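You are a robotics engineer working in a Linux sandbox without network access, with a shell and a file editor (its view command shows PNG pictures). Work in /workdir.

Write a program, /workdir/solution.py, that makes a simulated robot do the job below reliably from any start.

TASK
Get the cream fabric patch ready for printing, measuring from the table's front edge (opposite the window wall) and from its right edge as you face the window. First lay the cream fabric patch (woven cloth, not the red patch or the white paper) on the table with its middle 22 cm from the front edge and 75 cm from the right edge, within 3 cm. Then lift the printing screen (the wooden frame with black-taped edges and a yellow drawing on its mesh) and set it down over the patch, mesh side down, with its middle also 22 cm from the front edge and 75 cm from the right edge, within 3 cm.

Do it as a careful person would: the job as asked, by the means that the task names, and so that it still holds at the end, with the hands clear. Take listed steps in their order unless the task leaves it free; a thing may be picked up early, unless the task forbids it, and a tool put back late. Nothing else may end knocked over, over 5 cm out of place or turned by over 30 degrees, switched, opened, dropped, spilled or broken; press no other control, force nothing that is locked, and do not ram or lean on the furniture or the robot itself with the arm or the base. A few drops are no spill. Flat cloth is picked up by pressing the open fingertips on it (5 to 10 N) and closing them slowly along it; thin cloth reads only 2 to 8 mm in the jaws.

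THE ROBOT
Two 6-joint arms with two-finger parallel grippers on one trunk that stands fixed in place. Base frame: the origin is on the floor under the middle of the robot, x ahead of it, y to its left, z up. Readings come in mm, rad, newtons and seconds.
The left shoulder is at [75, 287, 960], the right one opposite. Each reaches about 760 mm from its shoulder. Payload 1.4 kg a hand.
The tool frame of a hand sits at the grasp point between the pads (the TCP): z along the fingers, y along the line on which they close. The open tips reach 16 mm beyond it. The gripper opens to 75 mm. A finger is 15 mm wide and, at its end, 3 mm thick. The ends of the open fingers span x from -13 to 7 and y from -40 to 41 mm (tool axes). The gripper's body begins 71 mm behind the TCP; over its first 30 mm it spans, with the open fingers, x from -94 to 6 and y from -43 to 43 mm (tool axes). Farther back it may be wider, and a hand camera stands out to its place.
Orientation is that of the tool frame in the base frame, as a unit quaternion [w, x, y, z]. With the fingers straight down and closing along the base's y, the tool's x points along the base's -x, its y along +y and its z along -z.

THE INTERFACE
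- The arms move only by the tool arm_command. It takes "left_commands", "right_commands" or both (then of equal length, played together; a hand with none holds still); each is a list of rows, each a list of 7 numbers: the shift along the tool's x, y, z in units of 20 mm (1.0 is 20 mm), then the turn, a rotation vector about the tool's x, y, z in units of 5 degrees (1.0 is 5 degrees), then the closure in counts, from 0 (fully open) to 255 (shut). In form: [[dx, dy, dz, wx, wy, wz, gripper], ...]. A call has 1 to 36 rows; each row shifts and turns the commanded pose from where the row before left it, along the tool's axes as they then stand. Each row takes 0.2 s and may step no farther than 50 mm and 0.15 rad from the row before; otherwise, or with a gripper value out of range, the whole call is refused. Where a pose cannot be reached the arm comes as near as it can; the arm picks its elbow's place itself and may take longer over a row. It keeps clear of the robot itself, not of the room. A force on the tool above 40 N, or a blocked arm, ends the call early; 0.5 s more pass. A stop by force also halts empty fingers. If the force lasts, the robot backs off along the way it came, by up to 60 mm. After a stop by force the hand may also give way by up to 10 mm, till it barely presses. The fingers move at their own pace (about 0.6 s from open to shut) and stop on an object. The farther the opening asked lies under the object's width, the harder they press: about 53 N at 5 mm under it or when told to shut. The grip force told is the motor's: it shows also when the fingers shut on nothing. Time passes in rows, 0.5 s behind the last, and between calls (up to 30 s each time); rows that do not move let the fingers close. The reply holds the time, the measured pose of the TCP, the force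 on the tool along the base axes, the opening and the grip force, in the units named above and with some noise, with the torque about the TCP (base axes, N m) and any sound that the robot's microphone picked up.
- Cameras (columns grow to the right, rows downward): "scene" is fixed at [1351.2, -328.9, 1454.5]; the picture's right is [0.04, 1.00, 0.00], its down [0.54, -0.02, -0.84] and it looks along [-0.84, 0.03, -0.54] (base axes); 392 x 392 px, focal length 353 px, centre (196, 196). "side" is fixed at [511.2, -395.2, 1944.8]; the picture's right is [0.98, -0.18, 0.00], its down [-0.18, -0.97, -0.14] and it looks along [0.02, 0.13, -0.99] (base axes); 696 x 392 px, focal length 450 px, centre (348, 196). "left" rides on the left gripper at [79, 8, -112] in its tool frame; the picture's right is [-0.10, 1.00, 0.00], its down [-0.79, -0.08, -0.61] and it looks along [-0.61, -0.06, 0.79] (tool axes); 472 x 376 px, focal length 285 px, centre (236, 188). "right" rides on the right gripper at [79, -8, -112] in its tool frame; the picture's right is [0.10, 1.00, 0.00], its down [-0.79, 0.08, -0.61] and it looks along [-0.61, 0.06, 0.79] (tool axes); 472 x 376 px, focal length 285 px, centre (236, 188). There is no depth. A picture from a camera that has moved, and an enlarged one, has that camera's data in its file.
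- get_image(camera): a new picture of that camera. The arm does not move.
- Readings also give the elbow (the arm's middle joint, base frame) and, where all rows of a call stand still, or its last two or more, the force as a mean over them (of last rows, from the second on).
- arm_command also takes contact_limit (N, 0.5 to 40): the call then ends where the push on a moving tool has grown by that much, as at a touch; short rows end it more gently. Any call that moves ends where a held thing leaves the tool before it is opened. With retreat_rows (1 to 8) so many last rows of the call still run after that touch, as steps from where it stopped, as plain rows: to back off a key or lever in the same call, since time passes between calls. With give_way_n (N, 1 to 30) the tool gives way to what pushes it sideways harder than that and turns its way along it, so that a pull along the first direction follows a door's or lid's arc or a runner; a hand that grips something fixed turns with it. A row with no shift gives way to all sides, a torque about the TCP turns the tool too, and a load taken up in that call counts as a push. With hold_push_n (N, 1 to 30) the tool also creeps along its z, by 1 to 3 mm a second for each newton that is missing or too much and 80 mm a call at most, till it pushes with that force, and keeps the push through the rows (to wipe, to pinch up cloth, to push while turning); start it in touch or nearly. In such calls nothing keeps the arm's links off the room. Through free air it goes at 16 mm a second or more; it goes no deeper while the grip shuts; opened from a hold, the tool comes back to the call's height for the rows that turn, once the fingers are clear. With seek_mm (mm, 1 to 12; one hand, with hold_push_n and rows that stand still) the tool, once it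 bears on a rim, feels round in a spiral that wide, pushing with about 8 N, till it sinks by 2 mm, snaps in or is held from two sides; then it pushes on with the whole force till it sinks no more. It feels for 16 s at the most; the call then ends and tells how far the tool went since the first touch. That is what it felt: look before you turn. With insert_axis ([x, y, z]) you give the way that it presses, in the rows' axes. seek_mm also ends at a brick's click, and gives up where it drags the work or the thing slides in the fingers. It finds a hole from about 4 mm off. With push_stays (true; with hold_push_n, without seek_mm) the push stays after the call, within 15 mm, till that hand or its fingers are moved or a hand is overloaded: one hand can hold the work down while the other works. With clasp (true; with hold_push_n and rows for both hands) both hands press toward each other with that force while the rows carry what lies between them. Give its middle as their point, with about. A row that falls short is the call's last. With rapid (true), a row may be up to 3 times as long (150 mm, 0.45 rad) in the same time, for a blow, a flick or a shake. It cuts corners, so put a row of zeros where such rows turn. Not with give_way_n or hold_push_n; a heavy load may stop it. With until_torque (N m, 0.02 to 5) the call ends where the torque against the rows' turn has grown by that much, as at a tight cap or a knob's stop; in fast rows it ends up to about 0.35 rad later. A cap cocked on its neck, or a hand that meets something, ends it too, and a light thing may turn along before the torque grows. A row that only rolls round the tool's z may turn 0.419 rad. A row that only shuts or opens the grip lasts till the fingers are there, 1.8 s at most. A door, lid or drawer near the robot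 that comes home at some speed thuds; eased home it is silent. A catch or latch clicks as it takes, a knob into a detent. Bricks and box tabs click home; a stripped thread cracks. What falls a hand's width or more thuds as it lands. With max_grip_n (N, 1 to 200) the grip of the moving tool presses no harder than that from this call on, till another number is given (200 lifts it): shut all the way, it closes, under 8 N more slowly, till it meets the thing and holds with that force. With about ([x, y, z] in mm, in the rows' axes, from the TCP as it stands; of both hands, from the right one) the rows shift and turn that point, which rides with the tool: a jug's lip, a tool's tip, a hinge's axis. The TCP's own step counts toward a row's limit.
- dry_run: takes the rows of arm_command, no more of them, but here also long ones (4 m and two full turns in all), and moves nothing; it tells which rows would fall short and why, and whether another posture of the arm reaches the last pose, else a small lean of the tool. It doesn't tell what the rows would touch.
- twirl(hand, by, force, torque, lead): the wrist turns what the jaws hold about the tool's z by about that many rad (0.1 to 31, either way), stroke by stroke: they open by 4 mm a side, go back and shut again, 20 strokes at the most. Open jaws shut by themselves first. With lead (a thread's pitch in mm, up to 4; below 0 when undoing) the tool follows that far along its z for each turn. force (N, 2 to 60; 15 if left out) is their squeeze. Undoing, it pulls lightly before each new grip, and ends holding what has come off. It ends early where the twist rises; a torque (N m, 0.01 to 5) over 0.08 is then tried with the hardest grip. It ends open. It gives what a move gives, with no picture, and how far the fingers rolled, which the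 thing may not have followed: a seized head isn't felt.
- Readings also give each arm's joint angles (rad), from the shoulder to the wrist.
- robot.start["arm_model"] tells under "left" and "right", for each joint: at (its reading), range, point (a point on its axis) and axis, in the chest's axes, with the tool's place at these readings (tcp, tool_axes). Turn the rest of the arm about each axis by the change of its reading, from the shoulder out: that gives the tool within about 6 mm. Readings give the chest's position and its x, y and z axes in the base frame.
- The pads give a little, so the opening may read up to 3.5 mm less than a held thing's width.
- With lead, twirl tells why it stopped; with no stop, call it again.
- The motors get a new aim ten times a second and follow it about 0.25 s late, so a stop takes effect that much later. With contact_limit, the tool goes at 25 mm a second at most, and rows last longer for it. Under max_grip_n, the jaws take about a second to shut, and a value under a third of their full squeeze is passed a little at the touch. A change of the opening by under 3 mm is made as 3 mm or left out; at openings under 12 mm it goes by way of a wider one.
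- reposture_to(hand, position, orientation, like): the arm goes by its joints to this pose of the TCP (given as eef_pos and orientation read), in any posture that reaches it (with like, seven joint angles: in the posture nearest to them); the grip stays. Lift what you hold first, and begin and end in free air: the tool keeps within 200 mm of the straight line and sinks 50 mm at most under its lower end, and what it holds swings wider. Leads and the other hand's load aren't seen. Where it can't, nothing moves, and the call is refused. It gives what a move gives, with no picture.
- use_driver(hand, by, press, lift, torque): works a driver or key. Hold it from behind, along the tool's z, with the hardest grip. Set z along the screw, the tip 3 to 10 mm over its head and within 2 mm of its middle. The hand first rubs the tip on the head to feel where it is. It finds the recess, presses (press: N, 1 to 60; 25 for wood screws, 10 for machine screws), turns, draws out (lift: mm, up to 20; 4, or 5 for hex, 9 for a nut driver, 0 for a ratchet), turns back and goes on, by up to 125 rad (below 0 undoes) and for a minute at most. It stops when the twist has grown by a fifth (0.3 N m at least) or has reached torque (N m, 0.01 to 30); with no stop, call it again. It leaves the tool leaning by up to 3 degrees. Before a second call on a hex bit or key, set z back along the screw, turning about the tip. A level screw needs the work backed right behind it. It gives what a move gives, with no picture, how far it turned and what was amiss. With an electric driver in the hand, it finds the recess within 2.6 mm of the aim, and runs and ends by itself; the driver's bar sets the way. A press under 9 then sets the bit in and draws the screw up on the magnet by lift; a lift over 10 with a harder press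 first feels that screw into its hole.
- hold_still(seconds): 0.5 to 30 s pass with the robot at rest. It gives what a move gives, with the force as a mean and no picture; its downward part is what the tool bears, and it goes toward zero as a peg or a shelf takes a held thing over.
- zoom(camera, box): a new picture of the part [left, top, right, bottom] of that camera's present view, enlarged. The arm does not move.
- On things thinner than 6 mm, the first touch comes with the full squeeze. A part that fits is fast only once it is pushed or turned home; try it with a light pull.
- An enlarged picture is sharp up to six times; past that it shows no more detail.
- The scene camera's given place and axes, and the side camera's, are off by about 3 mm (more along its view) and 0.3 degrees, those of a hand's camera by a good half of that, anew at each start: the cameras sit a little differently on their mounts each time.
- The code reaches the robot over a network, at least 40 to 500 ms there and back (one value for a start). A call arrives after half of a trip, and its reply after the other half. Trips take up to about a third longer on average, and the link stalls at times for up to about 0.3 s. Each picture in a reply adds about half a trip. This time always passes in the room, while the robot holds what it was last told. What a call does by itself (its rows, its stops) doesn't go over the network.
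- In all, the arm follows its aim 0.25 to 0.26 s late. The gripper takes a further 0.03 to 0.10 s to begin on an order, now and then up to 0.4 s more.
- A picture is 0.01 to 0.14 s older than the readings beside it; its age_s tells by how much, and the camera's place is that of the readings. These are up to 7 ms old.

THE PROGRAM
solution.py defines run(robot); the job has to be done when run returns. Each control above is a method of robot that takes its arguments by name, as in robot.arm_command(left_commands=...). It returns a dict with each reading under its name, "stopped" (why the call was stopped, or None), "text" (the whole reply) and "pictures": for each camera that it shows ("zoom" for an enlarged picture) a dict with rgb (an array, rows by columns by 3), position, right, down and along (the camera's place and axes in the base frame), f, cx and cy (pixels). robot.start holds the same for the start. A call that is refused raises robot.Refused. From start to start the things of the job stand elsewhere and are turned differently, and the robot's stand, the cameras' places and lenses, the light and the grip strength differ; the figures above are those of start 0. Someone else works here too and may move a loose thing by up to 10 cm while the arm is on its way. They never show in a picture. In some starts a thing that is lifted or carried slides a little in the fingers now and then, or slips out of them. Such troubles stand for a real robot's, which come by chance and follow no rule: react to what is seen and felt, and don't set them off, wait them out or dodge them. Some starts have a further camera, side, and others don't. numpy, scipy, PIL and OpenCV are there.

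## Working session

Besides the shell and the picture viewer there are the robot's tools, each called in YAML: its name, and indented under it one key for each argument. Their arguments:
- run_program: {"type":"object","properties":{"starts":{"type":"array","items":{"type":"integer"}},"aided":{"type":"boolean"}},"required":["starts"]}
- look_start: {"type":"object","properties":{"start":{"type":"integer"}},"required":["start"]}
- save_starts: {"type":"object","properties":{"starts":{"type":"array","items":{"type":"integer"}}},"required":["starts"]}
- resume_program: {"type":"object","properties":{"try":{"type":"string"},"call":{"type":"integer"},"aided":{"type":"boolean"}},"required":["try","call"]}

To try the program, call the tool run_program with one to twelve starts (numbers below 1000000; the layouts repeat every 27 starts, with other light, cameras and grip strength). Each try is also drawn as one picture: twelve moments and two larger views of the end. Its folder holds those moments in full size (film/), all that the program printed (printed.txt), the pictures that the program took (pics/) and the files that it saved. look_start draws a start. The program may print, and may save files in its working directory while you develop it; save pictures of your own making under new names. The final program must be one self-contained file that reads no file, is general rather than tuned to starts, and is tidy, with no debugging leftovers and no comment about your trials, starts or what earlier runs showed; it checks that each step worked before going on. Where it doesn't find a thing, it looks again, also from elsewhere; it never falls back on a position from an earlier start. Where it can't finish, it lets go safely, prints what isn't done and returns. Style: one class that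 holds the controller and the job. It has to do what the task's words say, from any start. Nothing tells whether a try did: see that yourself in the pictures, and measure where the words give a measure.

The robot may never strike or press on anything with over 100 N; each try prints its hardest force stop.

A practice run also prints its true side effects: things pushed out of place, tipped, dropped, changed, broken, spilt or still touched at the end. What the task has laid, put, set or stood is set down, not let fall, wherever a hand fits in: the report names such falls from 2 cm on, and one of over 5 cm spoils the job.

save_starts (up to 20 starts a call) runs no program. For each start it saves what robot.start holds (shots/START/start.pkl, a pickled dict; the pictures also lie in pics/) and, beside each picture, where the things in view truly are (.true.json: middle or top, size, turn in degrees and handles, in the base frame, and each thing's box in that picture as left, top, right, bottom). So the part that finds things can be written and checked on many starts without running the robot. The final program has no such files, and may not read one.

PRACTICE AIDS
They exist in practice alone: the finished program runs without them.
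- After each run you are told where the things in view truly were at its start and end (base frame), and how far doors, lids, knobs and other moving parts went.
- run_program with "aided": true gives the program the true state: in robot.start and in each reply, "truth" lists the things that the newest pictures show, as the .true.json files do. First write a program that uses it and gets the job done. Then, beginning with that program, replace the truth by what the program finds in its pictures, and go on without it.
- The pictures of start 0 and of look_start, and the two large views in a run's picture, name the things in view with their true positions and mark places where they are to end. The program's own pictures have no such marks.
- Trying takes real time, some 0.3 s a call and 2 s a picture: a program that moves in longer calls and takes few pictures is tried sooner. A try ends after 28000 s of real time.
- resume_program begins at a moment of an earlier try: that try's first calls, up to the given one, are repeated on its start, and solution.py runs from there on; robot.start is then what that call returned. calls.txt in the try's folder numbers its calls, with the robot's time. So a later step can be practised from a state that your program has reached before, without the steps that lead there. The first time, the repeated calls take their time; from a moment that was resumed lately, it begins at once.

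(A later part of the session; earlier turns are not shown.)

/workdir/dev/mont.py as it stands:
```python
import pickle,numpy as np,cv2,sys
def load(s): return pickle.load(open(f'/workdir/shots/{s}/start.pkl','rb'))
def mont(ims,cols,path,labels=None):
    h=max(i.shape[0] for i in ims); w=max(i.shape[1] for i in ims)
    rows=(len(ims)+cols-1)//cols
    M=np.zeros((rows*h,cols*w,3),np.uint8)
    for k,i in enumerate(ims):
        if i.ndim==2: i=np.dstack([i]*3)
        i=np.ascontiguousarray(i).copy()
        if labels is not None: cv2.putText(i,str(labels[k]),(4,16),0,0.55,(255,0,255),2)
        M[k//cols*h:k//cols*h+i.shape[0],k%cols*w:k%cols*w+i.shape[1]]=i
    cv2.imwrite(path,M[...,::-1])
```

run_program:
  starts: [135,137,139,141,142,146,149,150,151,156]
  aided: true

```text
start 135: the program ran to its end; ended at 615 s after 360 calls; force stops 1, the hardest at 40 N; side effects: screen tipped; screen on the floor; screen was dropped, not set down; picture: runs/031_start135/film.png
truly, at the start (base frame, mm): fabric patch middle [501.0, 171.0, 851.0], its own corners [[387.0, 90.0, 851.0], [605.0, 79.0, 851.0], [614.0, 249.0, 851.0], [396.0, 259.0, 851.0]], 100% lying open; work table middle [1015.0, 4.0, 425.0], turned -90.0 degrees; printing screen middle [618.0, -456.0, 859.0], turned -90.0 degrees
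truly, at the end (base frame, mm): fabric patch middle [368.0, 14.0, 814.0], its own corners [[347.0, -76.0, 728.0], [443.0, -66.0, 851.0], [437.0, 102.0, 851.0], [347.0, 94.0, 724.0]], 49% lying open; work table middle [1015.0, 4.0, 425.0], turned -90.0 degrees; printing screen middle [-505.0, -239.0, 9.0], turned -38.0 degrees
Not finished (the printing screen is not to be seen): the screen does not lie over the patch.

start 137: the program ran to its end; ended at 245 s after 165 calls; force stops 0; side effects: none; picture: runs/031_start137/film.png
truly, at the start (base frame, mm): fabric patch middle [451.0, 221.0, 851.0], its own corners [[337.0, 140.0, 851.0], [555.0, 129.0, 851.0], [564.0, 299.0, 851.0], [346.0, 309.0, 851.0]], 100% lying open; work table middle [965.0, 54.0, 425.0], turned -90.0 degrees; printing screen middle [622.0, -327.0, 859.0], turned -90.0 degrees; long tape strip middle [639.0, 385.0, 857.0], its own corners [[609.0, 523.0, 860.0], [622.0, 249.0, 883.0], [669.0, 249.0, 874.0], [657.0, 525.0, 864.0]], 100% lying open
truly, at the end (base frame, mm): fabric patch middle [522.0, 39.0, 850.0], its own corners [[400.0, -25.0, 850.0], [610.0, -65.0, 850.0], [644.0, 101.0, 850.0], [430.0, 140.0, 850.0]], 100% lying open; work table middle [965.0, 54.0, 425.0], turned -90.0 degrees; printing screen middle [522.0, 29.0, 860.0], turned -90.0 degrees; long tape strip middle [639.0, 385.0, 857.0], its own corners [[609.0, 523.0, 860.0], [622.0, 249.0, 883.0], [669.0, 249.0, 874.0], [657.0, 525.0, 864.0]], 100% lying open

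start 139: the program ran to its end; ended at 224 s after 206 calls; force stops 0; side effects: none; picture: runs/031_start139/film.png
truly, at the start (base frame, mm): fabric patch middle [501.0, 221.0, 851.0], its own corners [[387.0, 140.0, 851.0], [605.0, 129.0, 851.0], [614.0, 299.0, 851.0], [396.0, 309.0, 851.0]], 100% lying open; work table middle [1015.0, 54.0, 425.0], turned -90.0 degrees; printing screen middle [584.0, -418.0, 859.0], turned -90.0 degrees
truly, at the end (base frame, mm): fabric patch middle [569.0, 38.0, 850.0], its own corners [[453.0, -36.0, 850.0], [663.0, -59.0, 850.0], [686.0, 109.0, 850.0], [470.0, 131.0, 851.0]], 100% lying open; work table middle [1015.0, 54.0, 425.0], turned -90.0 degrees; printing screen middle [578.0, 31.0, 860.0], turned -90.0 degrees

start 141: the program ran to its end; ended at 208 s after 146 calls; force stops 0; side effects: none; picture: runs/031_start141/film.png
truly, at the start (base frame, mm): fabric patch middle [551.0, 121.0, 851.0], its own corners [[437.0, 40.0, 851.0], [655.0, 29.0, 851.0], [664.0, 199.0, 851.0], [446.0, 209.0, 851.0]], 100% lying open; work table middle [1065.0, -46.0, 425.0], turned -90.0 degrees; printing screen middle [682.0, -440.0, 859.0], turned -90.0 degrees
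truly, at the end (base frame, mm): fabric patch middle [622.0, -58.0, 850.0], its own corners [[510.0, -142.0, 850.0], [728.0, -147.0, 850.0], [733.0, 23.0, 850.0], [514.0, 28.0, 851.0]], 100% lying open; work table middle [1065.0, -46.0, 425.0], turned -90.0 degrees; printing screen middle [629.0, -66.0, 860.0], turned -91.0 degrees

start 142: the program ran to its end; ended at 189 s after 165 calls; force stops 0; side effects: none; picture: runs/031_start142/film.png
truly, at the start (base frame, mm): fabric patch middle [551.0, 221.0, 851.0], its own corners [[437.0, 140.0, 851.0], [655.0, 129.0, 851.0], [664.0, 299.0, 851.0], [446.0, 309.0, 851.0]], 100% lying open; work table middle [1065.0, 54.0, 425.0], turned -90.0 degrees; printing screen middle [540.0, -408.0, 859.0], turned -90.0 degrees
truly, at the end (base frame, mm): fabric patch middle [625.0, 47.0, 850.0], its own corners [[588.0, -88.0, 850.0], [763.0, 42.0, 850.0], [663.0, 179.0, 851.0], [488.0, 49.0, 850.0]], 100% lying open; work table middle [1065.0, 54.0, 425.0], turned -90.0 degrees; printing screen middle [627.0, 35.0, 860.0], turned -90.0 degrees

start 146: the program ran to its end; ended at 313 s after 231 calls; force stops 0; side effects: none; picture: runs/031_start146/film.png
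truly, at the start (base frame, mm): fabric patch middle [501.0, 171.0, 851.0], its own corners [[387.0, 90.0, 851.0], [605.0, 79.0, 851.0], [614.0, 249.0, 851.0], [396.0, 259.0, 851.0]], 100% lying open; work table middle [1015.0, 4.0, 425.0], turned -90.0 degrees; printing screen middle [482.0, -329.0, 859.0], turned -90.0 degrees
truly, at the end (base frame, mm): fabric patch middle [563.0, 7.0, 850.0], its own corners [[461.0, -84.0, 850.0], [672.0, -74.0, 850.0], [668.0, 95.0, 851.0], [451.0, 84.0, 851.0]], 100% lying open; work table middle [1015.0, 4.0, 425.0], turned -90.0 degrees; printing screen middle [568.0, -3.0, 860.0], turned -90.0 degrees

start 149: the program ran to its end; ended at 212 s after 164 calls; force stops 0; side effects: none; picture: runs/031_start149/film.png
truly, at the start (base frame, mm): fabric patch middle [451.0, 221.0, 851.0], its own corners [[337.0, 140.0, 851.0], [555.0, 129.0, 851.0], [564.0, 299.0, 851.0], [346.0, 309.0, 851.0]], 100% lying open; work table middle [965.0, 54.0, 425.0], turned -90.0 degrees; printing screen middle [485.0, -425.0, 859.0], turned -90.0 degrees; long tape strip middle [639.0, 385.0, 857.0], its own corners [[609.0, 523.0, 860.0], [622.0, 249.0, 883.0], [669.0, 249.0, 874.0], [657.0, 524.0, 864.0]], 100% lying open
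truly, at the end (base frame, mm): fabric patch middle [521.0, 38.0, 850.0], its own corners [[396.0, -19.0, 850.0], [603.0, -72.0, 850.0], [647.0, 92.0, 850.0], [436.0, 146.0, 850.0]], 100% lying open; work table middle [965.0, 54.0, 425.0], turned -90.0 degrees; printing screen middle [521.0, 31.0, 860.0], turned -90.0 degrees; long tape strip middle [639.0, 385.0, 857.0], its own corners [[609.0, 523.0, 860.0], [622.0, 249.0, 883.0], [669.0, 249.0, 874.0], [657.0, 524.0, 864.0]], 100% lying open

start 150: the program ran to its end; ended at 288 s after 199 calls; force stops 0; side effects: none; picture: runs/031_start150/film.png
truly, at the start (base frame, mm): fabric patch middle [451.0, 171.0, 851.0], its own corners [[337.0, 90.0, 851.0], [555.0, 79.0, 851.0], [564.0, 249.0, 851.0], [346.0, 259.0, 851.0]], 100% lying open; work table middle [965.0, 4.0, 425.0], turned -90.0 degrees; printing screen middle [639.0, -326.0, 859.0], turned -90.0 degrees
truly, at the end (base frame, mm): fabric patch middle [525.0, -9.0, 850.0], its own corners [[420.0, -100.0, 850.0], [632.0, -92.0, 850.0], [631.0, 78.0, 850.0], [413.0, 69.0, 851.0]], 100% lying open; work table middle [965.0, 4.0, 425.0], turned -90.0 degrees; printing screen middle [528.0, -21.0, 860.0], turned -90.0 degrees; long tape strip middle [639.0, 335.0, 857.0], its own corners [[609.0, 473.0, 860.0], [622.0, 199.0, 883.0], [669.0, 199.0, 874.0], [657.0, 475.0, 864.0]], 100% lying open

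start 151: the program ran to its end; ended at 242 s after 212 calls; force stops 0; side effects: none; picture: runs/031_start151/film.png
truly, at the start (base frame, mm): fabric patch middle [501.0, 221.0, 851.0], its own corners [[387.0, 140.0, 851.0], [605.0, 129.0, 851.0], [614.0, 299.0, 851.0], [396.0, 309.0, 851.0]], 100% lying open; work table middle [1015.0, 54.0, 425.0], turned -90.0 degrees; printing screen middle [546.0, -308.0, 859.0], turned -90.0 degrees
truly, at the end (base frame, mm): fabric patch middle [569.0, 41.0, 850.0], its own corners [[467.0, -51.0, 850.0], [681.0, -38.0, 850.0], [673.0, 131.0, 850.0], [455.0, 116.0, 850.0]], 100% lying open; work table middle [1015.0, 54.0, 425.0], turned -90.0 degrees; printing screen middle [573.0, 31.0, 860.0], turned -90.0 degrees

start 156: the program ran to its end; ended at 200 s after 184 calls; force stops 0; side effects: none; picture: runs/031_start156/film.png
truly, at the start (base frame, mm): fabric patch middle [551.0, 171.0, 851.0], its own corners [[437.0, 90.0, 851.0], [655.0, 79.0, 851.0], [664.0, 249.0, 851.0], [446.0, 259.0, 851.0]], 100% lying open; work table middle [1065.0, 4.0, 425.0], turned -90.0 degrees; printing screen middle [590.0, -468.0, 859.0], turned -90.0 degrees
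truly, at the end (base frame, mm): fabric patch middle [619.0, -8.0, 850.0], its own corners [[550.0, -130.0, 851.0], [752.0, -47.0, 851.0], [689.0, 111.0, 850.0], [487.0, 28.0, 850.0]], 100% lying open; work table middle [1065.0, 4.0, 425.0], turned -90.0 degrees; printing screen middle [620.0, -18.0, 860.0], turned -90.0 degrees
```

```bash
cd /workdir && python3 dev/sum.py 031; grep -H "PRE\|FAILED" runs/031*/log.txt; grep -n "FRESH" runs/031_start135/log.txt; sed -n '/FRESH/,$p' runs/031_start135/log.txt | grep -v "^  #" | cut -c1-200 | head -70
```

```text
start135 goalerr [13.8 -4.5 3.9] Sl20 set nocal nocal goalerr [-179.6 -1.2 3. ] nocal Cl15 nocal short#125travel Cl15 nocal STOP#141carry_patch short#145travel Cl15 nocal STOP#172drag short#173rise Sl15 Sl20 SPREAD SPREAD SPREAD SPREAD Sl15 (right,-90,10) set (right,90,10) short#318travel !take_screen:False !FAILEDTraceback(m foot 0,26,38,40,23,0,0,22,38,40,38,18,0
start137 goalerr [ 3.2 -0.7 -0.6] Sl15 set goalerr [ 3.7 -2.1 -1.3] Cl25 Sl20 (right,90,10) set foot 0,25,43,39,18,0,0,25,31,40,32,31,8,0
start139 goalerr [-2.2 -4. -4.6] Sl25 set goalerr [-1. -2.5 -4.3] Cl30 Sl30 (right,90,10) set (right,90,20) set foot 0,24,36,37,17,0,0,25,40,28,26,19,0,0,26,40,32,28,28,4,0
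start141 goalerr [ 0.2 2.4 -3.3] Sl30 set goalerr [ 3. 3.3 -2.9] Sr35 (right,90,15) set foot 0,19,41,41,17,0,0,26,43,26,27,27,19,0
start142 goalerr [ 2.4 1.1 -1.4] Sl35 set goalerr [ 1.7 0.3 -1. ] Sl35 Sl35 (right,90,30) set foot 0,24,31,35,16,0,0,28,42,19,27,26,9,0
start146 goalerr [-4.1 7.5 -1.1] Sl30 set goalerr [-1.4 13.5 1.1] (right,90,10) set Cl35 Sr35 (right,90,10) set foot -1,24,34,31,12,0,0,22,31,42,30,0,0,23,38,41,38,36,13,0
start149 goalerr [-3. 5.1 -2.9] Sl15 short#49settle set goalerr [-1.6 4.1 -2.9] Cl30 Sl25 (right,90,10) set foot 0,22,34,28,17,0,0,24,36,30,29,28,8,1
start150 goalerr [-0.3 -4.6 -3.5] Sl15 set goalerr [ 1.3 -2.4 -2.9] (right,90,10) set Cr30 Sr25 (right,90,10) set foot 0,27,43,41,18,0,0,24,38,36,6,0,0,24,38,31,33,30,8,1
start151 goalerr [-1.4 -3.1 -5.1] Sl25 set goalerr [ 0.6 2.3 -4. ] Cl35 Cl35 Sl35 (right,90,15) set foot 0,27,36,32,16,0,0,24,36,27,26,25,11,0
start156 goalerr [-3. -3.3 -0.7] Sl35 STOP#45settle !lift_screen:False goalerr [-5.2 -1.4 -0.5] Sl35 Sl35 (right,90,10) set (right,90,20) set foot 0,0,23,42,34,17,0,0,26,42,29,29,23,11,0
runs/031_start135/log.txt:PRE patch [ 31.9 -94.8  -0. ]
runs/031_start135/log.txt:PRE screen [-89.4 -44.7   0. ] [0.  0.  7.8] ('right', -90, 10)
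runs/031_start135/log.txt:FAILED Traceback (most recent call last):
runs/031_start137/log.txt:PRE patch [ 96.5 -26.1  -0. ]
runs/031_start137/log.txt:PRE screen [-95.7  28.9   0. ] [  0.    0.  -14.2] ('right', 90, 10)
runs/031_start139/log.txt:PRE patch [99.6  9.3  0. ]
runs/031_start139/log.txt:PRE screen [-24.7 -96.9   0. ] [ 0.   0.  -5.2] ('right', 90, 10)
runs/031_start141/log.txt:PRE patch [ 22.9 -97.4  -0. ]
runs/031_start141/log.txt:PRE screen [-99.9   4.3   0. ] [ 0.  0. -2.] ('right', -90, 30)
runs/031_start142/log.txt:PRE patch [ 42.3 -90.6  -0. ]
runs/031_start142/log.txt:PRE screen [91.7 39.9  0. ] [  0.    0.  -10.6] ('right', 90, 10)
runs/031_start146/log.txt:PRE patch [ 82.8 -56.   -0. ]
runs/031_start146/log.txt:PRE screen [64.5 76.4  0. ] [ 0.   0.  -7.7] ('right', 90, 10)
runs/031_start149/log.txt:PRE patch [ 25.7 -96.6  -0. ]
runs/031_start149/log.txt:PRE screen [12.7 99.2  0. ] [0.  0.  4.5] ('right', 90, 10)
runs/031_start150/log.txt:PRE patch [ 68.8 -72.6  -0. ]
runs/031_start150/log.txt:PRE screen [-94.9  31.4   0. ] [  0.    0.  -13.5] ('right', 90, 10)
runs/031_start151/log.txt:PRE patch [96. 28.  0.]
runs/031_start151/log.txt:PRE screen [ 23.  -97.3   0. ] [ 0.   0.  -1.1] ('right', 90, 10)
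runs/031_start156/log.txt:PRE patch [ 50.9 -86.1  -0. ]
runs/031_start156/log.txt:PRE screen [98.7 16.1  0. ] [ 0.   0.  -2.7] ('right', -90, 30)
107:FRESH
FRESH
find_screen: [ 536.8 -502.5  868.9] [0.  0.  7.7] err [-0.2  1.5  0.9]
align_cameras: [ 543.3 -505.6  871. ] [0.  0.  7.7] err [ 6.3 -1.6  3. ]
find_screen: [ 543.2 -505.6  870.9] [0.  0.  7.5] err [ 6.2 -1.6  2.9]
patch_in: [250.3 701.8 854. ] m 0.74
find_patch: [250.3 701.8 854. ] [0.  0.  0.6] err [-270.7  615.8    3. ] area 1.12 by ['scene', 'side'] true [521.0, 86.0, 851.0] open 1.0 top 851.0
calibrate: left False skew [0. 0. 0.] d [0. 0. 0.]
calibrate: right True skew [ 0.5  2.  -2.5] d [ 9.5  2.3 -1.3]
   edge right 180 None None
   edge scene 180 [244.  98. 853.] 179.75
   edge side 180 [168.  98. 853.] 180.25
   edge right 270 [ 461. -765.  853.] 270.0
   edge scene 270 [ 461. -761.  853.] 269.0
   edge side 270 [ 461. -765.  853.] 270.0
find_screen: [ 543.3 -505.5  871. ] [0.  0.  7.4] err [ 6.3 -1.5  3. ]
patch_in: [263.3 702.8 854. ] m 0.74
find_patch: [223.6 734.3 854. ] [ 0.   0.  -3.4] err [-297.4  648.3    3. ] area 0.89 by ['scene', 'side'] true [521.0, 86.0, 851.0] open 1.0 top 851.0
calibrate: left False skew [0. 0. 0.] d [0. 0. 0.]
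calibrate: right True skew [ 0.8  2.3 -2.6] d [10.   1.5 -1.9]
   edge right 180 None None
   edge right 180 None None
   edge scene 180 [168. 114. 853.] 180.0
   edge side 180 [174. 114. 853.] 179.75
   edge right 270 [ 389. -759.  853.] 269.125
   edge right 270 [ 389. -765.  853.] 269.875
   edge scene 270 [ 389. -761.  853.] 269.125
   edge side 270 [ 389. -765.  853.] 269.875
measure_goal: [390.4 -13.2 853. ] [ 0.   0.  -0.1] err [-179.6   -1.2    3. ]
find_screen: [ 543.2 -505.5  870.9] [0.  0.  7.5] err [ 6.2 -1.5  2.9]
patch_in: [261.9 702.7 854. ] m 0.79
find_patch: [261.9 702.7 854. ] [ 0.   0.  -0.3] err [-259.1  616.7    3. ] area 1.03 by ['scene', 'side'] true [521.0, 86.0, 851.0] open 1.0 top 851.0
plan_shift: left tilt 15 off [  8.8 -49.2] shift [ 128.4 -715.9] of [ 128.4 -715.9] cpu 0.0
patch_in: [258.2 702.5 854. ] m 0.78
find_patch: [258.2 702.5 854. ] [ 0.   0.  -0.3] err [-262.8  616.5    3. ] area 1.06 by ['scene', 'side'] true [521.0, 86.0, 851.0] open 1.0 top 851.0
calibrate: left False skew [0. 0. 0.] d [0. 0. 0.]
patch_moved: False
carry_patch: 
find_screen: [ 543.2 -505.5  870.9] [0.  0.  7.5] err [ 6.2 -1.5  2.9]
patch_in: [262.1 702.8 854. ] m 0.77
find_patch: [262.1 702.8 854. ] [ 0.   0.  -0.3] err [-258.9  616.8    3. ] area 1.02 by ['scene', 'side'] true [521.0, 86.0, 851.0] open 1.0 top 851.0
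plan_shift: left tilt 15 off [  8.8 -49.2] shift [ 128.2 -716. ] of [ 128.2 -716. ] cpu 0.0
patch_in: [258.  702.5 854. ] m 0.77
find_patch: [258.  702.5 854. ] [ 0.   0.  -0.3] err [-263.   616.5    3. ] area 1.06 by ['scene', 'side'] true [521.0, 86.0, 851.0] open 1.0 top 851.0
calibrate: left False skew [0. 0. 0.] d [0. 0. 0.]
patch_moved: False
carry_patch: 
find_screen: [ 543.2 -505.5  870.9] [0.  0.  7.5] err [ 6.2 -1.5  2.9]
patch_in: [256.8 703.1 854. ] m 0.77
find_patch: [256.8 703.1 854. ] [ 0.   0.  -0.4] err [-264.2  617.1    3. ] area 1.08 by ['scene', 'side'] true [521.0, 86.0, 851.0] open 1.0 top 851.0
plan_shift: left tilt 15 off [  9.2 -49.2] shift [ 133.6 -716.3] of [ 133.6 -716.3] cpu 0.0
patch_in: [262.1 702.8 854. ] m 0.77
find_patch: [262.1 702.8 854. ] [ 0.   0.  -0.3] err [-258.9  616.8    3. ] area 1.03 by ['scene', 'side'] true [521.0, 86.0, 851.0] open 1.0 top 851.0
calibrate: left False skew [0. 0. 0.] d [0. 0. 0.]
patch_moved: False
carry_patch: 
find_screen: [ 543.2 -505.5  870.9] [0.  0.  7.5] err [ 6.2 -1.5  2.9]
patch_in: [257.9 702.5 854. ] m 0.77
find_patch: [257.9 702.5 854. ] [ 0.   0.  -0.3] err [-263.1  616.5    3. ] area 1.06 by ['scene', 'side'] true [521.0, 86.0, 851.0] open 1.0 top 851.0
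plan_shift: left tilt 15 off [0. 0.] shift [ 132.5 -715.7] of [ 132.5 -715.7] cpu 0.0
patch_in: [256.9 703.1 854. ] m 0.77
find_patch: [256.9 703.1 854. ] [ 0.   0.  -0.4] err [-264.1  617.1    3. ] area 1.07 by ['scene', 'side'] true [521.0, 86.0, 851.0] open 1.0 top 851.0
calibrate: left False skew [0. 0. 0.] d [0. 0. 0.]
patch_moved: False
slide_patch: 
find_screen: [ 543.2 -505.5  870.9] [0.  0.  7.5] err [ 6.2 -1.5  2.9]
patch_in: [525.5  81.3 854. ] m 0.59
patch_in: [528.7  82.7 854. ] m 0.62
find_patch: [528.7  82.7 854. ] [ 0.   0.  21.6] err [ 7.7 -3.3  3. ] area 1.00 by ['scene', 'side'] true [521.0, 86.0, 851.0] open 1.0 top 851.0
plan_shift: left tilt 20 off [0. 0.] shift [-138.3  -95.9] of [-138.3  -95.9] cpu 0.0
patch_in: [526.1  81.6 854. ] m 0.59
```

View /workdir/runs/031_start135/film.png

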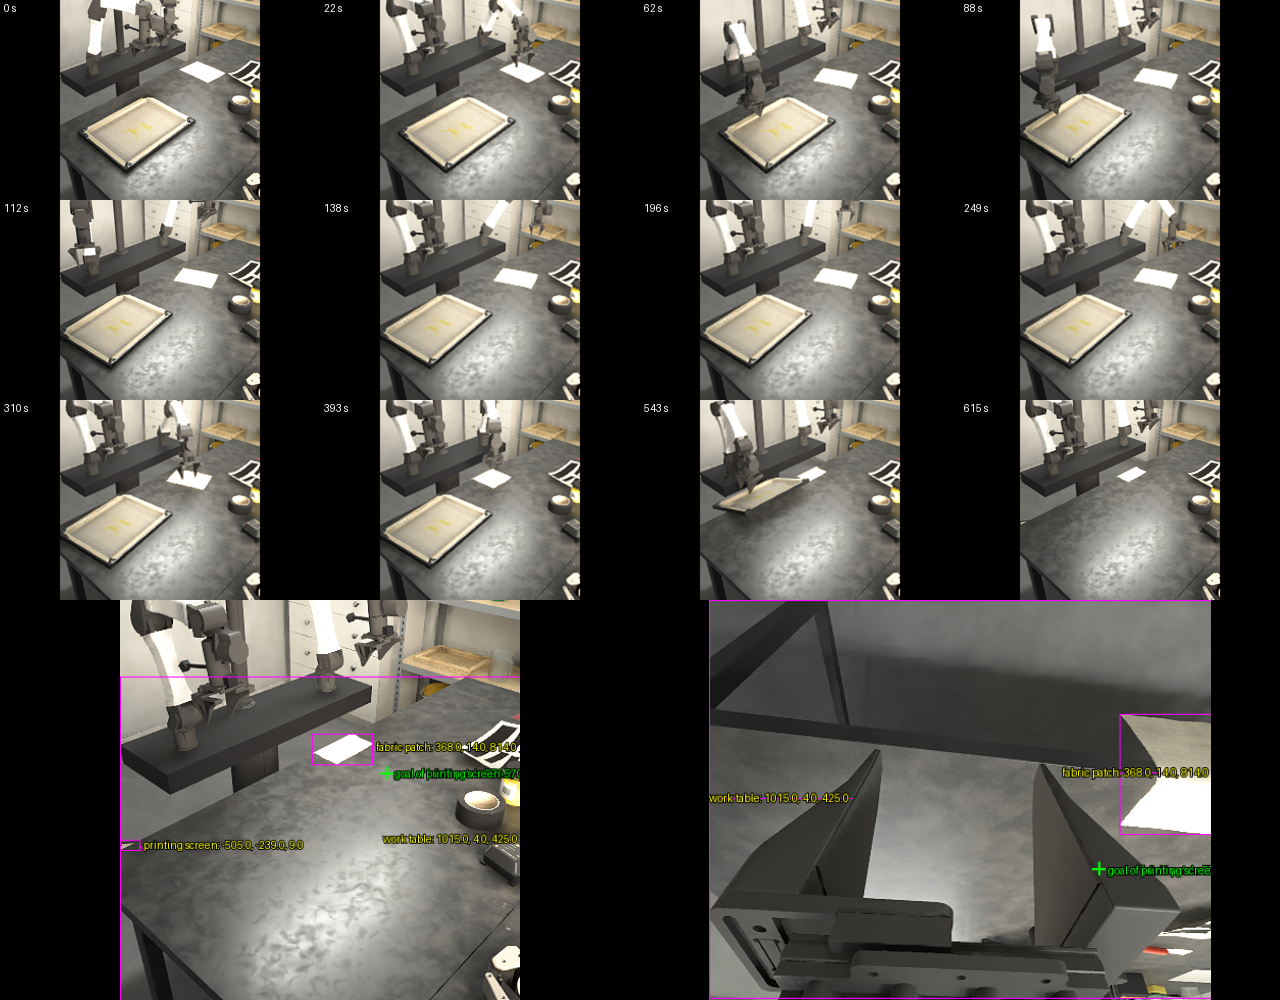

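```bash
cd /workdir && sed -n '1,22p' runs/031_start135/log.txt | cut -c1-200; echo ...; sed -n '100,116p' runs/031_start135/log.txt | cut -c1-200; echo; sed -n '/FRESH/,/measure_goal/p' runs/031_start146/log.txt | cut -c1-200; ls runs/031_start135/pics | grep png | sed -n '30,60p' | tr '\n' ' '; cat dev/pz.py; cat dev/t14.py
```

```text
find_screen: [ 617.9 -455.1  868.1] [0.  0.  0.1] err [-0.1  0.9  0.1]
  #1 zoom scene patch [501.0, 171.0, 851.0] open 1.0 top 851.0 yaw -3 screen [618.0, -456.0, 859.0] yaw 0.0 tilt 0 z [850.0, 868.0]
  #2 zoom side patch [501.0, 171.0, 851.0] open 1.0 top 851.0 yaw -3 screen [618.0, -456.0, 859.0] yaw 0.0 tilt 0 z [850.0, 868.0]
align_cameras: [ 624.9 -458.5  871.9] [0.  0.  0.1] err [ 6.9 -2.5  3.9]
  #3 zoom scene patch [501.0, 171.0, 851.0] open 1.0 top 851.0 yaw -3 screen [618.0, -456.0, 859.0] yaw 0.0 tilt 0 z [850.0, 868.0]
  #4 zoom side patch [501.0, 171.0, 851.0] open 1.0 top 851.0 yaw -3 screen [618.0, -456.0, 859.0] yaw 0.0 tilt 0 z [850.0, 868.0]
find_screen: [ 624.8 -458.5  872. ] [ 0.  0. -0.] err [ 6.8 -2.5  4. ]
patch_in: [511.8 147.7 854.9] m 0.70
find_patch: [511.8 147.7 854.9] [0. 0. 2.] err [ 10.8 -23.3   3.9] area 1.02 by ['scene', 'side'] true [501.0, 171.0, 851.0] open 1.0 top 851.0
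  #5[5.5] move<travel l p=[ 345.3  205.3 1014.6] dp=[ 85.4 118.6   4.2] dR=[  0.2  -0.1 -18.2] F=[-5.6  2.3 -3.6] M=[0.06, -0.06, 0.04] w=74.9 gf=0.0  
  #6 get_image left patch [501.0, 171.0, 851.0] open 1.0 top 851.0 yaw -3 screen [618.0, -456.0, 859.0] yaw 0.0 tilt 0 z [850.0, 868.0]
calibrate: left True skew [-2.1 -0.3 -1.8] d [ 11.1 -14.4   0.2]
  #7[9.6] move<travel r p=[ 394.5 -471.7 1089.3] dp=[  95.4 -326.    79. ] dR=[ -6.3 -24.5 -27.3] F=[-6.6  4.  -5.9] M=[-0.07, -0.07, -0.05] w=74.9 gf=0.0  
  #8 get_image right patch [501.0, 171.0, 851.0] open 1.0 top 851.0 yaw -3 screen [618.0, -456.0, 859.0] yaw 0.0 tilt 0 z [850.0, 868.0]
calibrate: right True skew [ 0.4  1.8 -2.7] d [ 9.3 -0.4 -1.1]
  #9 get_image scene patch [501.0, 171.0, 851.0] open 1.0 top 851.0 yaw -3 screen [618.0, -456.0, 859.0] yaw 0.0 tilt 0 z [850.0, 868.0]
  #10 get_image side patch [501.0, 171.0, 851.0] open 1.0 top 851.0 yaw -3 screen [618.0, -456.0, 859.0] yaw 0.0 tilt 0 z [850.0, 868.0]
   edge left 180 [ 374. -155.  854.] 181.75
   edge right 180 None None
   edge scene 180 [ 364. -155.  854.] 179.25
   edge side 180 [ 358. -155.  854.] 180.0
   edge left 270 None None
...
watch_screen: [ 538.9 -507.   872. ] [-0.   0.   7.7] err [ 6.9 -3.   2. ] true tilt 1 z [850.0, 871.0]
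lower_screen: True
  #62[91.6] grip<release r p=[ 395.4 -523.3  870.9] dp=[-1.2  0.2  1.5] dR=[-0.1 -0.   0.1] F=[-1.8 -0.4  1. ] M=[0.03, -0.09, 0.02] w=74.9 gf=0.0  
  #63[94.1] move<rise r p=[ 394.4 -513.1  930.7] dp=[-2.2 10.4 61.3] dR=[0.5 0.8 0.4] F=[ 0.2 -0.4 -2.6] M=[-0.01, -0.05, 0.03] w=74.9 gf=0.0  
  #64[98.0] move<travel r p=[ 254.8 -299.1 1013.3] dp=[-141.4  216.2   74.4] dR=[-0.7 -1.9 81.8] F=[ 0.5 -1.8 -0.6] M=[0.03, -0.05, -0.01] w=74.9 gf=0.1  
  #65 get_image scene patch [521.0, 86.0, 851.0] open 1.0 top 851.0 yaw 21 screen [537.0, -504.0, 859.0] yaw 8.0 tilt 0 z [850.0, 868.0]
  #66 get_image side patch [521.0, 86.0, 851.0] open 1.0 top 851.0 yaw 21 screen [537.0, -504.0, 859.0] yaw 8.0 tilt 0 z [850.0, 868.0]
FRESH
find_screen: [ 536.8 -502.5  868.9] [0.  0.  7.7] err [-0.2  1.5  0.9]
  #67 zoom scene patch [521.0, 86.0, 851.0] open 1.0 top 851.0 yaw 21 screen [537.0, -504.0, 859.0] yaw 8.0 tilt 0 z [850.0, 868.0]
  #68 zoom side patch [521.0, 86.0, 851.0] open 1.0 top 851.0 yaw 21 screen [537.0, -504.0, 859.0] yaw 8.0 tilt 0 z [850.0, 868.0]
align_cameras: [ 543.3 -505.6  871. ] [0.  0.  7.7] err [ 6.3 -1.6  3. ]
  #69 zoom scene patch [521.0, 86.0, 851.0] open 1.0 top 851.0 yaw 21 screen [537.0, -504.0, 859.0] yaw 8.0 tilt 0 z [850.0, 868.0]
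  #70 zoom side patch [521.0, 86.0, 851.0] open 1.0 top 851.0 yaw 21 screen [537.0, -504.0, 859.0] yaw 8.0 tilt 0 z [850.0, 868.0]
find_screen: [ 543.2 -505.6  870.9] [0.  0.  7.5] err [ 6.2 -1.6  2.9]
patch_in: [250.3 701.8 854. ] m 0.74
find_patch: [250.3 701.8 854. ] [0.  0.  0.6] err [-270.7  615.8    3. ] area 1.12 by ['scene', 'side'] true [521.0, 86.0, 851.0] open 1.0 top 851.0

FRESH
find_screen: [ 547.3 -246.6  859.5] [ 0.   0.  -7.9] err [-0.7  6.4 -8.5]
  #78 zoom scene patch [588.0, 114.0, 851.0] open 1.0 top 851.0 yaw -1 screen [548.0, -253.0, 859.0] yaw -8.0 tilt 0 z [850.0, 868.0]
  #79 zoom side patch [588.0, 114.0, 851.0] open 1.0 top 851.0 yaw -1 screen [548.0, -253.0, 859.0] yaw -8.0 tilt 0 z [850.0, 868.0]
align_cameras: [ 544.4 -252.6  869.1] [ 0.   0.  -7.9] err [-3.6  0.4  1.1]
  #80 zoom scene patch [588.0, 114.0, 851.0] open 1.0 top 851.0 yaw -1 screen [548.0, -253.0, 859.0] yaw -8.0 tilt 0 z [850.0, 868.0]
  #81 zoom side patch [588.0, 114.0, 851.0] open 1.0 top 851.0 yaw -1 screen [548.0, -253.0, 859.0] yaw -8.0 tilt 0 z [850.0, 868.0]
find_screen: [ 547.  -246.5  859.2] [ 0.   0.  -7.9] err [-1.   6.5 -8.8]
patch_in: [586.1 111.5 852.1] m 0.85
find_patch: [586.1 111.5 852.1] [ 0.   0.  -0.2] err [-1.9 -2.5  1.1] area 1.01 by ['scene', 'side'] true [588.0, 114.0, 851.0] open 1.0 top 851.0
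  #82[105.1] move<travel l p=[ 341.1  198.7 1011.9] dp=[ 88.5 -98.5   5. ] dR=[  1.5   7.9 -19.7] F=[-6.2  3.5 -3.4] M=[0.01, -0.07, 0.01] w=74.9 gf=0.0  
  #83 get_image left patch [588.0, 114.0, 851.0] open 1.0 top 851.0 yaw -1 screen [548.0, -253.0, 859.0] yaw -8.0 tilt 0 z [850.0, 868.0]
calibrate: left True skew [-1.  -2.1 -0.5] d [-0.2  2.2 -0.3]
  #84[107.2] move<travel r p=[ 311.2 -338.5 1084.9] dp=[ 55.  -31.8  72.2] dR=[-2.5 -9.4 -9. ] F=[-3.   1.4 -3.8] M=[0.02, -0.09, 0.07] w=74.6 gf=0.1  
  #85 get_image right patch [588.0, 114.0, 851.0] open 1.0 top 851.0 yaw -1 screen [548.0, -253.0, 859.0] yaw -8.0 tilt 0 z [850.0, 868.0]
calibrate: right True skew [-2.3  4.6  0.2] d [ -0.2   1.3 -11.4]
  #86 get_image scene patch [588.0, 114.0, 851.0] open 1.0 top 851.0 yaw -1 screen [548.0, -253.0, 859.0] yaw -8.0 tilt 0 z [850.0, 868.0]
  #87 get_image side patch [588.0, 114.0, 851.0] open 1.0 top 851.0 yaw -1 screen [548.0, -253.0, 859.0] yaw -8.0 tilt 0 z [850.0, 868.0]
   edge left 180 [351. -68. 851.] 180.75
   edge right 180 [347. -68. 851.] 180.25
   edge scene 180 [359. -68. 851.] 179.25
   edge side 180 [347. -68. 851.] 180.0
   edge left 270 None None
   edge right 270 [ 570. -748.  851.] 271.375
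   edge scene 270 None None
   edge side 270 None None
  #88 zoom scene patch [588.0, 114.0, 851.0] open 1.0 top 851.0 yaw -1 screen [548.0, -253.0, 859.0] yaw -8.0 tilt 0 z [850.0, 868.0]
  #89 zoom side patch [588.0, 114.0, 851.0] open 1.0 top 851.0 yaw -1 screen [548.0, -253.0, 859.0] yaw -8.0 tilt 0 z [850.0, 868.0]
find_screen: [ 546.9 -246.6  859.1] [ 0.   0.  -7.9] err [-1.1  6.4 -8.9]
  #90 zoom scene patch [588.0, 114.0, 851.0] open 1.0 top 851.0 yaw -1 screen [548.0, -253.0, 859.0] yaw -8.0 tilt 0 z [850.0, 868.0]
  #91 zoom side patch [588.0, 114.0, 851.0] open 1.0 top 851.0 yaw -1 screen [548.0, -253.0, 859.0] yaw -8.0 tilt 0 z [850.0, 868.0]
patch_in: [585.3 111.5 852.1] m 0.84
find_patch: [585.3 111.5 852.1] [ 0.   0.  -0.2] err [-2.7 -2.5  1.1] area 0.99 by ['scene', 'side'] true [588.0, 114.0, 851.0] open 1.0 top 851.0
  #92[112.9] move<travel l p=[ 341.6  198.4 1012.2] dp=[-0.6 -2.5  1.4] dR=[1.3 1.5 0.5] F=[-4.1  2.3 -1.6] M=[-0.04, 0.0, -0.07] w=74.9 gf=0.1  
  #93 get_image left patch [588.0, 114.0, 851.0] open 1.0 top 851.0 yaw -1 screen [548.0, -253.0, 859.0] yaw -8.0 tilt 0 z [850.0, 868.0]
calibrate: left True skew [-1.1 -2.3 -0.6] d [-1.1  1.9 -0.6]
  #94[115.0] move<travel r p=[ 324.3 -412.1 1084.9] dp=[ 12.2 -73.7  10.2] dR=[  0.6  -5.  -14. ] F=[-1.6  2.6 -4.1] M=[-0.01, 0.03, -0.05] w=74.6 gf=0.1  
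  #95 get_image right patch [588.0, 114.0, 851.0] open 1.0 top 851.0 yaw -1 screen [548.0, -253.0, 859.0] yaw -8.0 tilt 0 z [850.0, 868.0]
calibrate: right True skew [-2.4  6.6 -0.2] d [ 0.7  5.8 -0.8]
  #96 get_image scene patch [588.0, 114.0, 851.0] open 1.0 top 851.0 yaw -1 screen [548.0, -253.0, 859.0] yaw -8.0 tilt 0 z [850.0, 868.0]
  #97 get_image side patch [588.0, 114.0, 851.0] open 1.0 top 851.0 yaw -1 screen [548.0, -253.0, 859.0] yaw -8.0 tilt 0 z [850.0, 868.0]
   edge left 180 [351. -68. 851.] 180.75
   edge right 180 [347. -68. 851.] 180.25
   edge left 180 [349. -68. 851.] 180.5
   edge right 180 None None
   edge scene 180 [359. -68. 851.] 179.25
   edge side 180 [347. -68. 851.] 180.0
   edge left 270 None None
   edge right 270 [ 572. -749.  851.] 271.5
   edge left 270 None None
   edge right 270 [ 572. -849.  851.] 272.0
   edge scene 270 None None
   edge side 270 None None
  #98 zoom scene patch [588.0, 114.0, 851.0] open 1.0 top 851.0 yaw -1 screen [548.0, -253.0, 859.0] yaw -8.0 tilt 0 z [850.0, 868.0]
  #99 zoom side patch [588.0, 114.0, 851.0] open 1.0 top 851.0 yaw -1 screen [548.0, -253.0, 859.0] yaw -8.0 tilt 0 z [850.0, 868.0]
find_screen: [ 546.9 -246.6  859.1] [ 0.   0.  -7.9] err [-1.1  6.4 -8.9]
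  #100 zoom scene patch [588.0, 114.0, 851.0] open 1.0 top 851.0 yaw -1 screen [548.0, -253.0, 859.0] yaw -8.0 tilt 0 z [850.0, 868.0]
  #101 zoom side patch [588.0, 114.0, 851.0] open 1.0 top 851.0 yaw -1 screen [548.0, -253.0, 859.0] yaw -8.0 tilt 0 z [850.0, 868.0]
patch_in: [585.3 111.5 852.1] m 0.85
find_patch: [585.3 111.5 852.1] [ 0.   0.  -0.2] err [-2.7 -2.5  1.1] area 0.99 by ['scene', 'side'] true [588.0, 114.0, 851.0] open 1.0 top 851.0
  #102[120.7] move<travel l p=[ 341.   197.8 1012.3] dp=[-0.5 -0.5  1.5] dR=[-0.3 -0.1 -0. ] F=[-4.4  1.6 -2.4] M=[-0.01, -0.02, -0.05] w=74.9 gf=0.0  
  #103 get_image left patch [588.0, 114.0, 851.0] open 1.0 top 851.0 yaw -1 screen [548.0, -253.0, 859.0] yaw -8.0 tilt 0 z [850.0, 868.0]
calibrate: left True skew [-1.1 -2.3 -0.7] d [-1.1  1.9 -0.7]
  #104[123.5] move<travel r p=[ 310.7 -271.6 1084.4] dp=[-18.4 137.7 -12.3] dR=[-0.5 -1.4 29.3] F=[ 2.3 -1.8  1.7] M=[0.01, 0.01, -0.02] w=74.6 gf=0.0  
  #105 get_image right patch [588.0, 114.0, 851.0] open 1.0 top 851.0 yaw -1 screen [548.0, -253.0, 859.0] yaw -8.0 tilt 0 z [850.0, 868.0]
calibrate: right True skew [-2.5  4.6 -0.6] d [  1.1  -1.6 -14.2]
  #106 get_image scene patch [588.0, 114.0, 851.0] open 1.0 top 851.0 yaw -1 screen [548.0, -253.0, 859.0] yaw -8.0 tilt 0 z [850.0, 868.0]
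  #107 get_image side patch [588.0, 114.0, 851.0] open 1.0 top 851.0 yaw -1 screen [548.0, -253.0, 859.0] yaw -8.0 tilt 0 z [850.0, 868.0]
   edge left 180 [351. -68. 851.] 180.75
   edge right 180 [347. -68. 851.] 180.25
   edge left 180 [349. -68. 851.] 180.5
   edge right 180 None None
   edge left 180 [349. -68. 851.] 180.5
   edge right 180 [349. -68. 851.] 179.5
   edge scene 180 [361. -68. 851.] 180.0
   edge side 180 [347. -68. 851.] 180.0
   edge left 270 None None
   edge right 270 [ 572. -749.  851.] 271.5
   edge left 270 None None
   edge right 270 [ 572. -849.  851.] 272.0
   edge left 270 None None
   edge right 270 None None
   edge scene 270 None None
   edge side 270 None None
measure_goal: [568.6   1.5 851.1] [0.  0.  0.2] err [-1.4 13.5  1.1]
060_zoom.png 061_zoom.png 063_zoom.png 064_zoom.png 068_zoom.png 069_zoom.png 073_zoom.png 074_zoom.png 079_scene.png 080_side.png 081_zoom.png 082_zoom.png 083_zoom.png 084_zoom.png 087_left.png 089_right.png 090_scene.png 091_side.png 092_zoom.png 093_zoom.png 094_zoom.png 095_zoom.png 097_left.png 100_right.png 101_scene.png 102_side.png 103_zoom.png 104_zoom.png 105_zoom.png 106_zoom.png 110_zoom.png import sys,glob,json; sys.path.insert(0,'/workdir/dev')
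from mont import *
# pz.py RUN cols scale names...   montage of chosen pictures
d='/workdir/runs/'+sys.argv[1]; fs=[glob.glob(f'{d}/pics/{int(n):03d}_*.png')[0] for n in sys.argv[4:]]
ims=[cv2.imread(f)[...,::-1] for f in fs]; ims=[i[:,152:544] if i.shape[1]>500 else i for i in ims]
k=float(sys.argv[3]); mont([cv2.resize(i,None,fx=k,fy=k,interpolation=cv2.INTER_AREA) for i in ims],int(sys.argv[2]),'/workdir/dev/v/a.png',[f.split('/')[-1][:-4] for f in fs])
import sys,os,time; sys.path.insert(0,'dev')
from mont import *; from geo import truth
exec(open('src/a_geo.py').read()+open('src/b_ctl.py').read())
np.set_printoptions(precision=2,suppress=True,linewidth=220)
S=sorted(int(x) for x in os.listdir('shots'))[int(sys.argv[1])::int(sys.argv[2])]
class Fake:
    def __init__(s,d): s.start=d
for cams in(['scene'],['scene','side']):
  E=[]
  for s in S:
    d=load(s); T=truth(s); d['pictures']={k:v for k,v in d['pictures'].items() if k in cams}; j=PrintingJob(Fake(d))
    try:
        j.find_screen(); j.find_patch()
    except Exception as e: print(s,cams,'miss',j.screen is not None); continue
    e=[gap(j.screen[0],np.array(T['printing screen']['centre'])),gap(j.patch[0],np.array(T['fabric patch']['centre'])),flatness(j.outline)]; E.append(e)
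    if max(e)>20: print(s,cams,e,j.patch[0])
  print(cams,np.mean(E,0),np.min(E,0),np.max(E,0))
```

```bash
cd /workdir && python3 - <<'E'
from PIL import Image
import glob
fs=['runs/031_start135/pics/000_scene.png','runs/031_start135/pics/000_side.png','runs/031_start135/pics/079_scene.png','runs/031_start135/pics/080_side.png']
fs+= [sorted(glob.glob('runs/031_start146/pics/*_scene.png'))[3],sorted(glob.glob('runs/031_start146/pics/*_side.png'))[3]]
W=Image.new('RGB',(1100,1190))
for i,f in enumerate(fs): W.paste(Image.open(f).convert('RGB'),((i%2)*400,(i//2)*396))
W.save('dev/v/a.png'); print(fs)
E
```

```text
['runs/031_start135/pics/000_scene.png', 'runs/031_start135/pics/000_side.png', 'runs/031_start135/pics/079_scene.png', 'runs/031_start135/pics/080_side.png', 'runs/031_start146/pics/091_scene.png', 'runs/031_start146/pics/092_side.png']
```

View /workdir/dev/v/a.png

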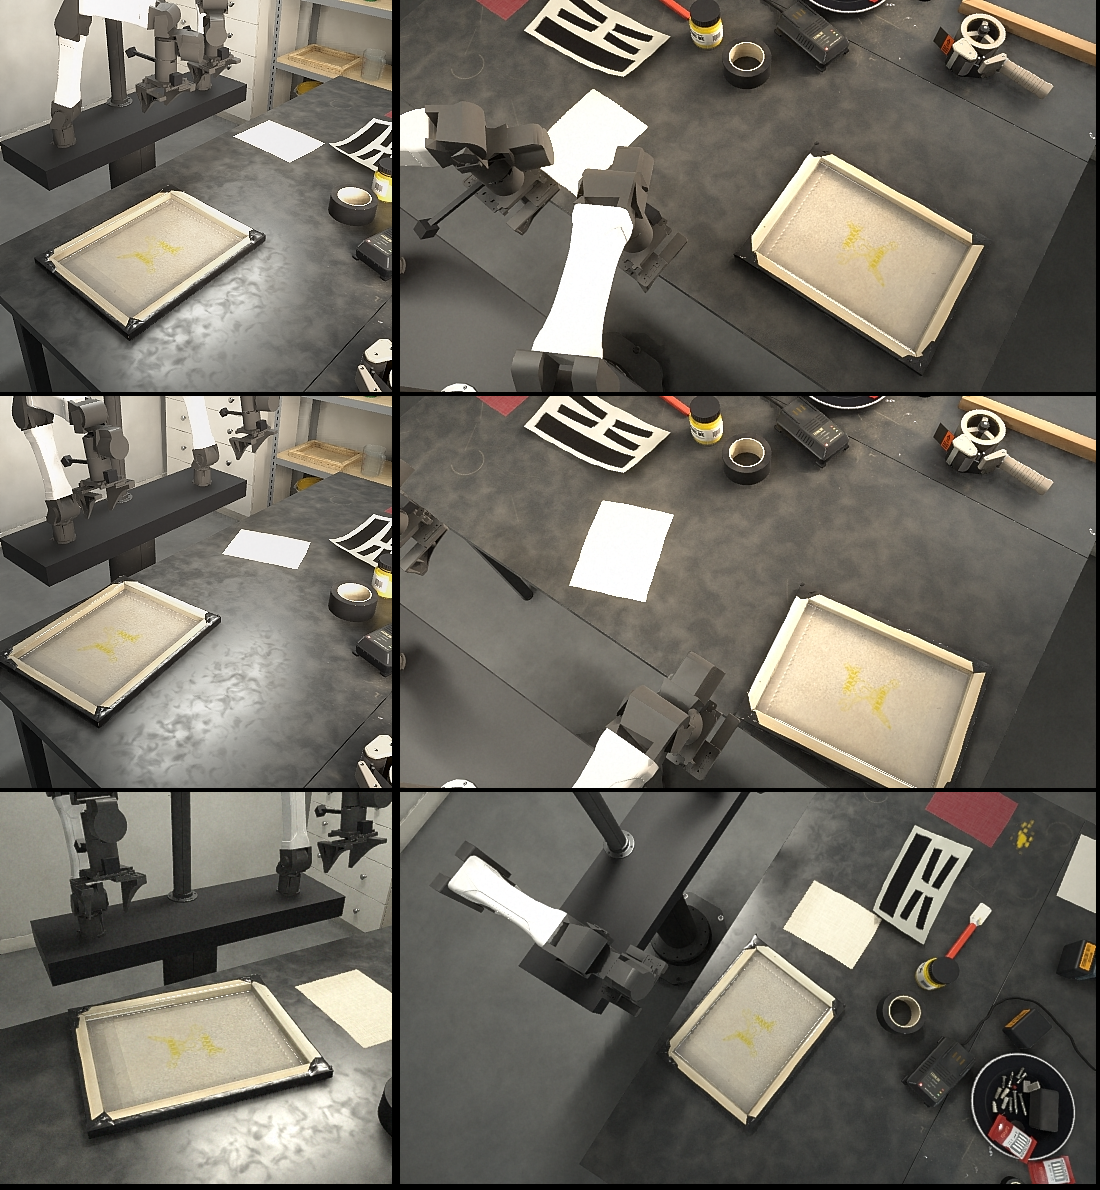

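```bash
cd /workdir && ls runs | tr '\n' ' ' | fold -w 200; echo; ls shots | tr '\n' ' '; echo; cat runs/031_start146/pics/001_zoom.json | head -c 700; echo; cat dev/mont.py; python3 -c "
import pickle; d=pickle.load(open('shots/0/start.pkl','rb')); print(d.keys()); print({k:(v if k!='rgb' else v.shape) for k,v in d['pictures']['scene'].items()})"
```

```text
003_start0 004_start0 005_start0 006_start0 007_start0 010_start0 010_start1 010_start2 010_start3 010_start4 010_start5 011_start1 011_start10 011_start1008 011_start38 011_start43 011_start55 011_st
art56 011_start57 011_start59 011_start700018 011_start8 011_start999019 012_start0 012_start6 012_start7 013_start21 013_start6 013_start7 014_start7 015_start22 015_start6 015_start7 016_start13 016
_start2 016_start22 016_start24 016_start4 016_start7 017_start12 017_start21 017_start24 017_start4 017_start7 017_start9 018_start12 018_start21 018_start24 018_start4 018_start7 018_start9 019_star
t0 019_start13 019_start15 019_start16 019_start17 019_start19 019_start2 019_start20 019_start6 019_start8 020_start0 020_start17 020_start6 020_start8 021_start0 021_start12 021_start2 021_start21 0
21_start24 021_start4 021_start6 021_start8 022_start60 022_start61 022_start62 022_start63 022_start64 022_start65 023_start61 024_start38 024_start51 024_start56 024_start59 024_start61 024_start66 
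024_start74 024_start75 024_start76 024_start80 025_start10 025_start1008 025_start38 025_start43 025_start51 025_start55 025_start56 025_start8 026_start100 026_start101 026_start102 026_start103 026
_start104 026_start105 026_start106 026_start107 026_start108 026_start109 026_start110 026_start111 027_start103 027_start105 028_start105 029_start103 030_start112 030_start113 030_start114 030_star
t115 030_start128 030_start129 030_start130 030_start134 031_start135 031_start137 031_start139 031_start141 031_start142 031_start146 031_start149 031_start150 031_start151 031_start156 
0 1 10 1000 1001 1002 1003 1004 1005 1006 1007 1008 1009 11 12 13 14 15 16 17 18 19 2 20 21 22 23 24 25 26 27 28 29 3 30 31 32 33 34 35 36 37 38 39 4 40 41 42 43 44 45 46 47 48 49 5 50 50010 50011 50012 50013 50014 51 52 53 54 55 56 57 58 59 6 7 700015 700016 700017 700018 8 9 999019 
{"position": [1136.4, -520.8, 1423.9], "right": [0.4345, 0.9007, 0.0], "down": [0.5152, -0.2485, -0.8202], "along": [-0.7388, 0.3563, -0.5721], "f": 616.9, "cx": 257.0, "cy": 135.0, "age_s": 0.028}
import pickle,numpy as np,cv2,sys
def load(s): return pickle.load(open(f'/workdir/shots/{s}/start.pkl','rb'))
def mont(ims,cols,path,labels=None):
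    h=max(i.shape[0] for i in ims); w=max(i.shape[1] for i in ims)
    rows=(len(ims)+cols-1)//cols
    M=np.zeros((rows*h,cols*w,3),np.uint8)
    for k,i in enumerate(ims):
        if i.ndim==2: i=np.dstack([i]*3)
        i=np.ascontiguousarray(i).copy()
        if labels is not None: cv2.putText(i,str(labels[k]),(4,16),0,0.55,(255,0,255),2)
        M[k//cols*h:k//cols*h+i.shape[0],k%cols*w:k%cols*w+i.shape[1]]=i
    cv2.imwrite(path,M[...,::-1])
dict_keys(['stopped', 'text', 'clock', 'left_eef_pos', 'left_orientation', 'left_contact_force', 'left_moment', 'left_grip_width', 'left_grip_force', 'left_joint angles', 'left_elbow', 'right_eef_pos', 'right_orientation', 'right_contact_force', 'right_moment', 'right_grip_width', 'right_grip_force', 'right_joint angles', 'right_elbow', 'chest position', 'chest axes', 'pictures', 'arm_model'])
{'position': array([1351.2, -328.9, 1454.5]), 'right': array([0.0371, 0.9993, 0.    ]), 'down': array([ 0.5357, -0.0199, -0.8442]), 'along': array([-0.8436,  0.0313, -0.5361]), 'f': 353.2, 'cx': 196.0, 'cy': 196.0, 'age_s': 0.136, 'rgb': (392, 392, 3)}
```

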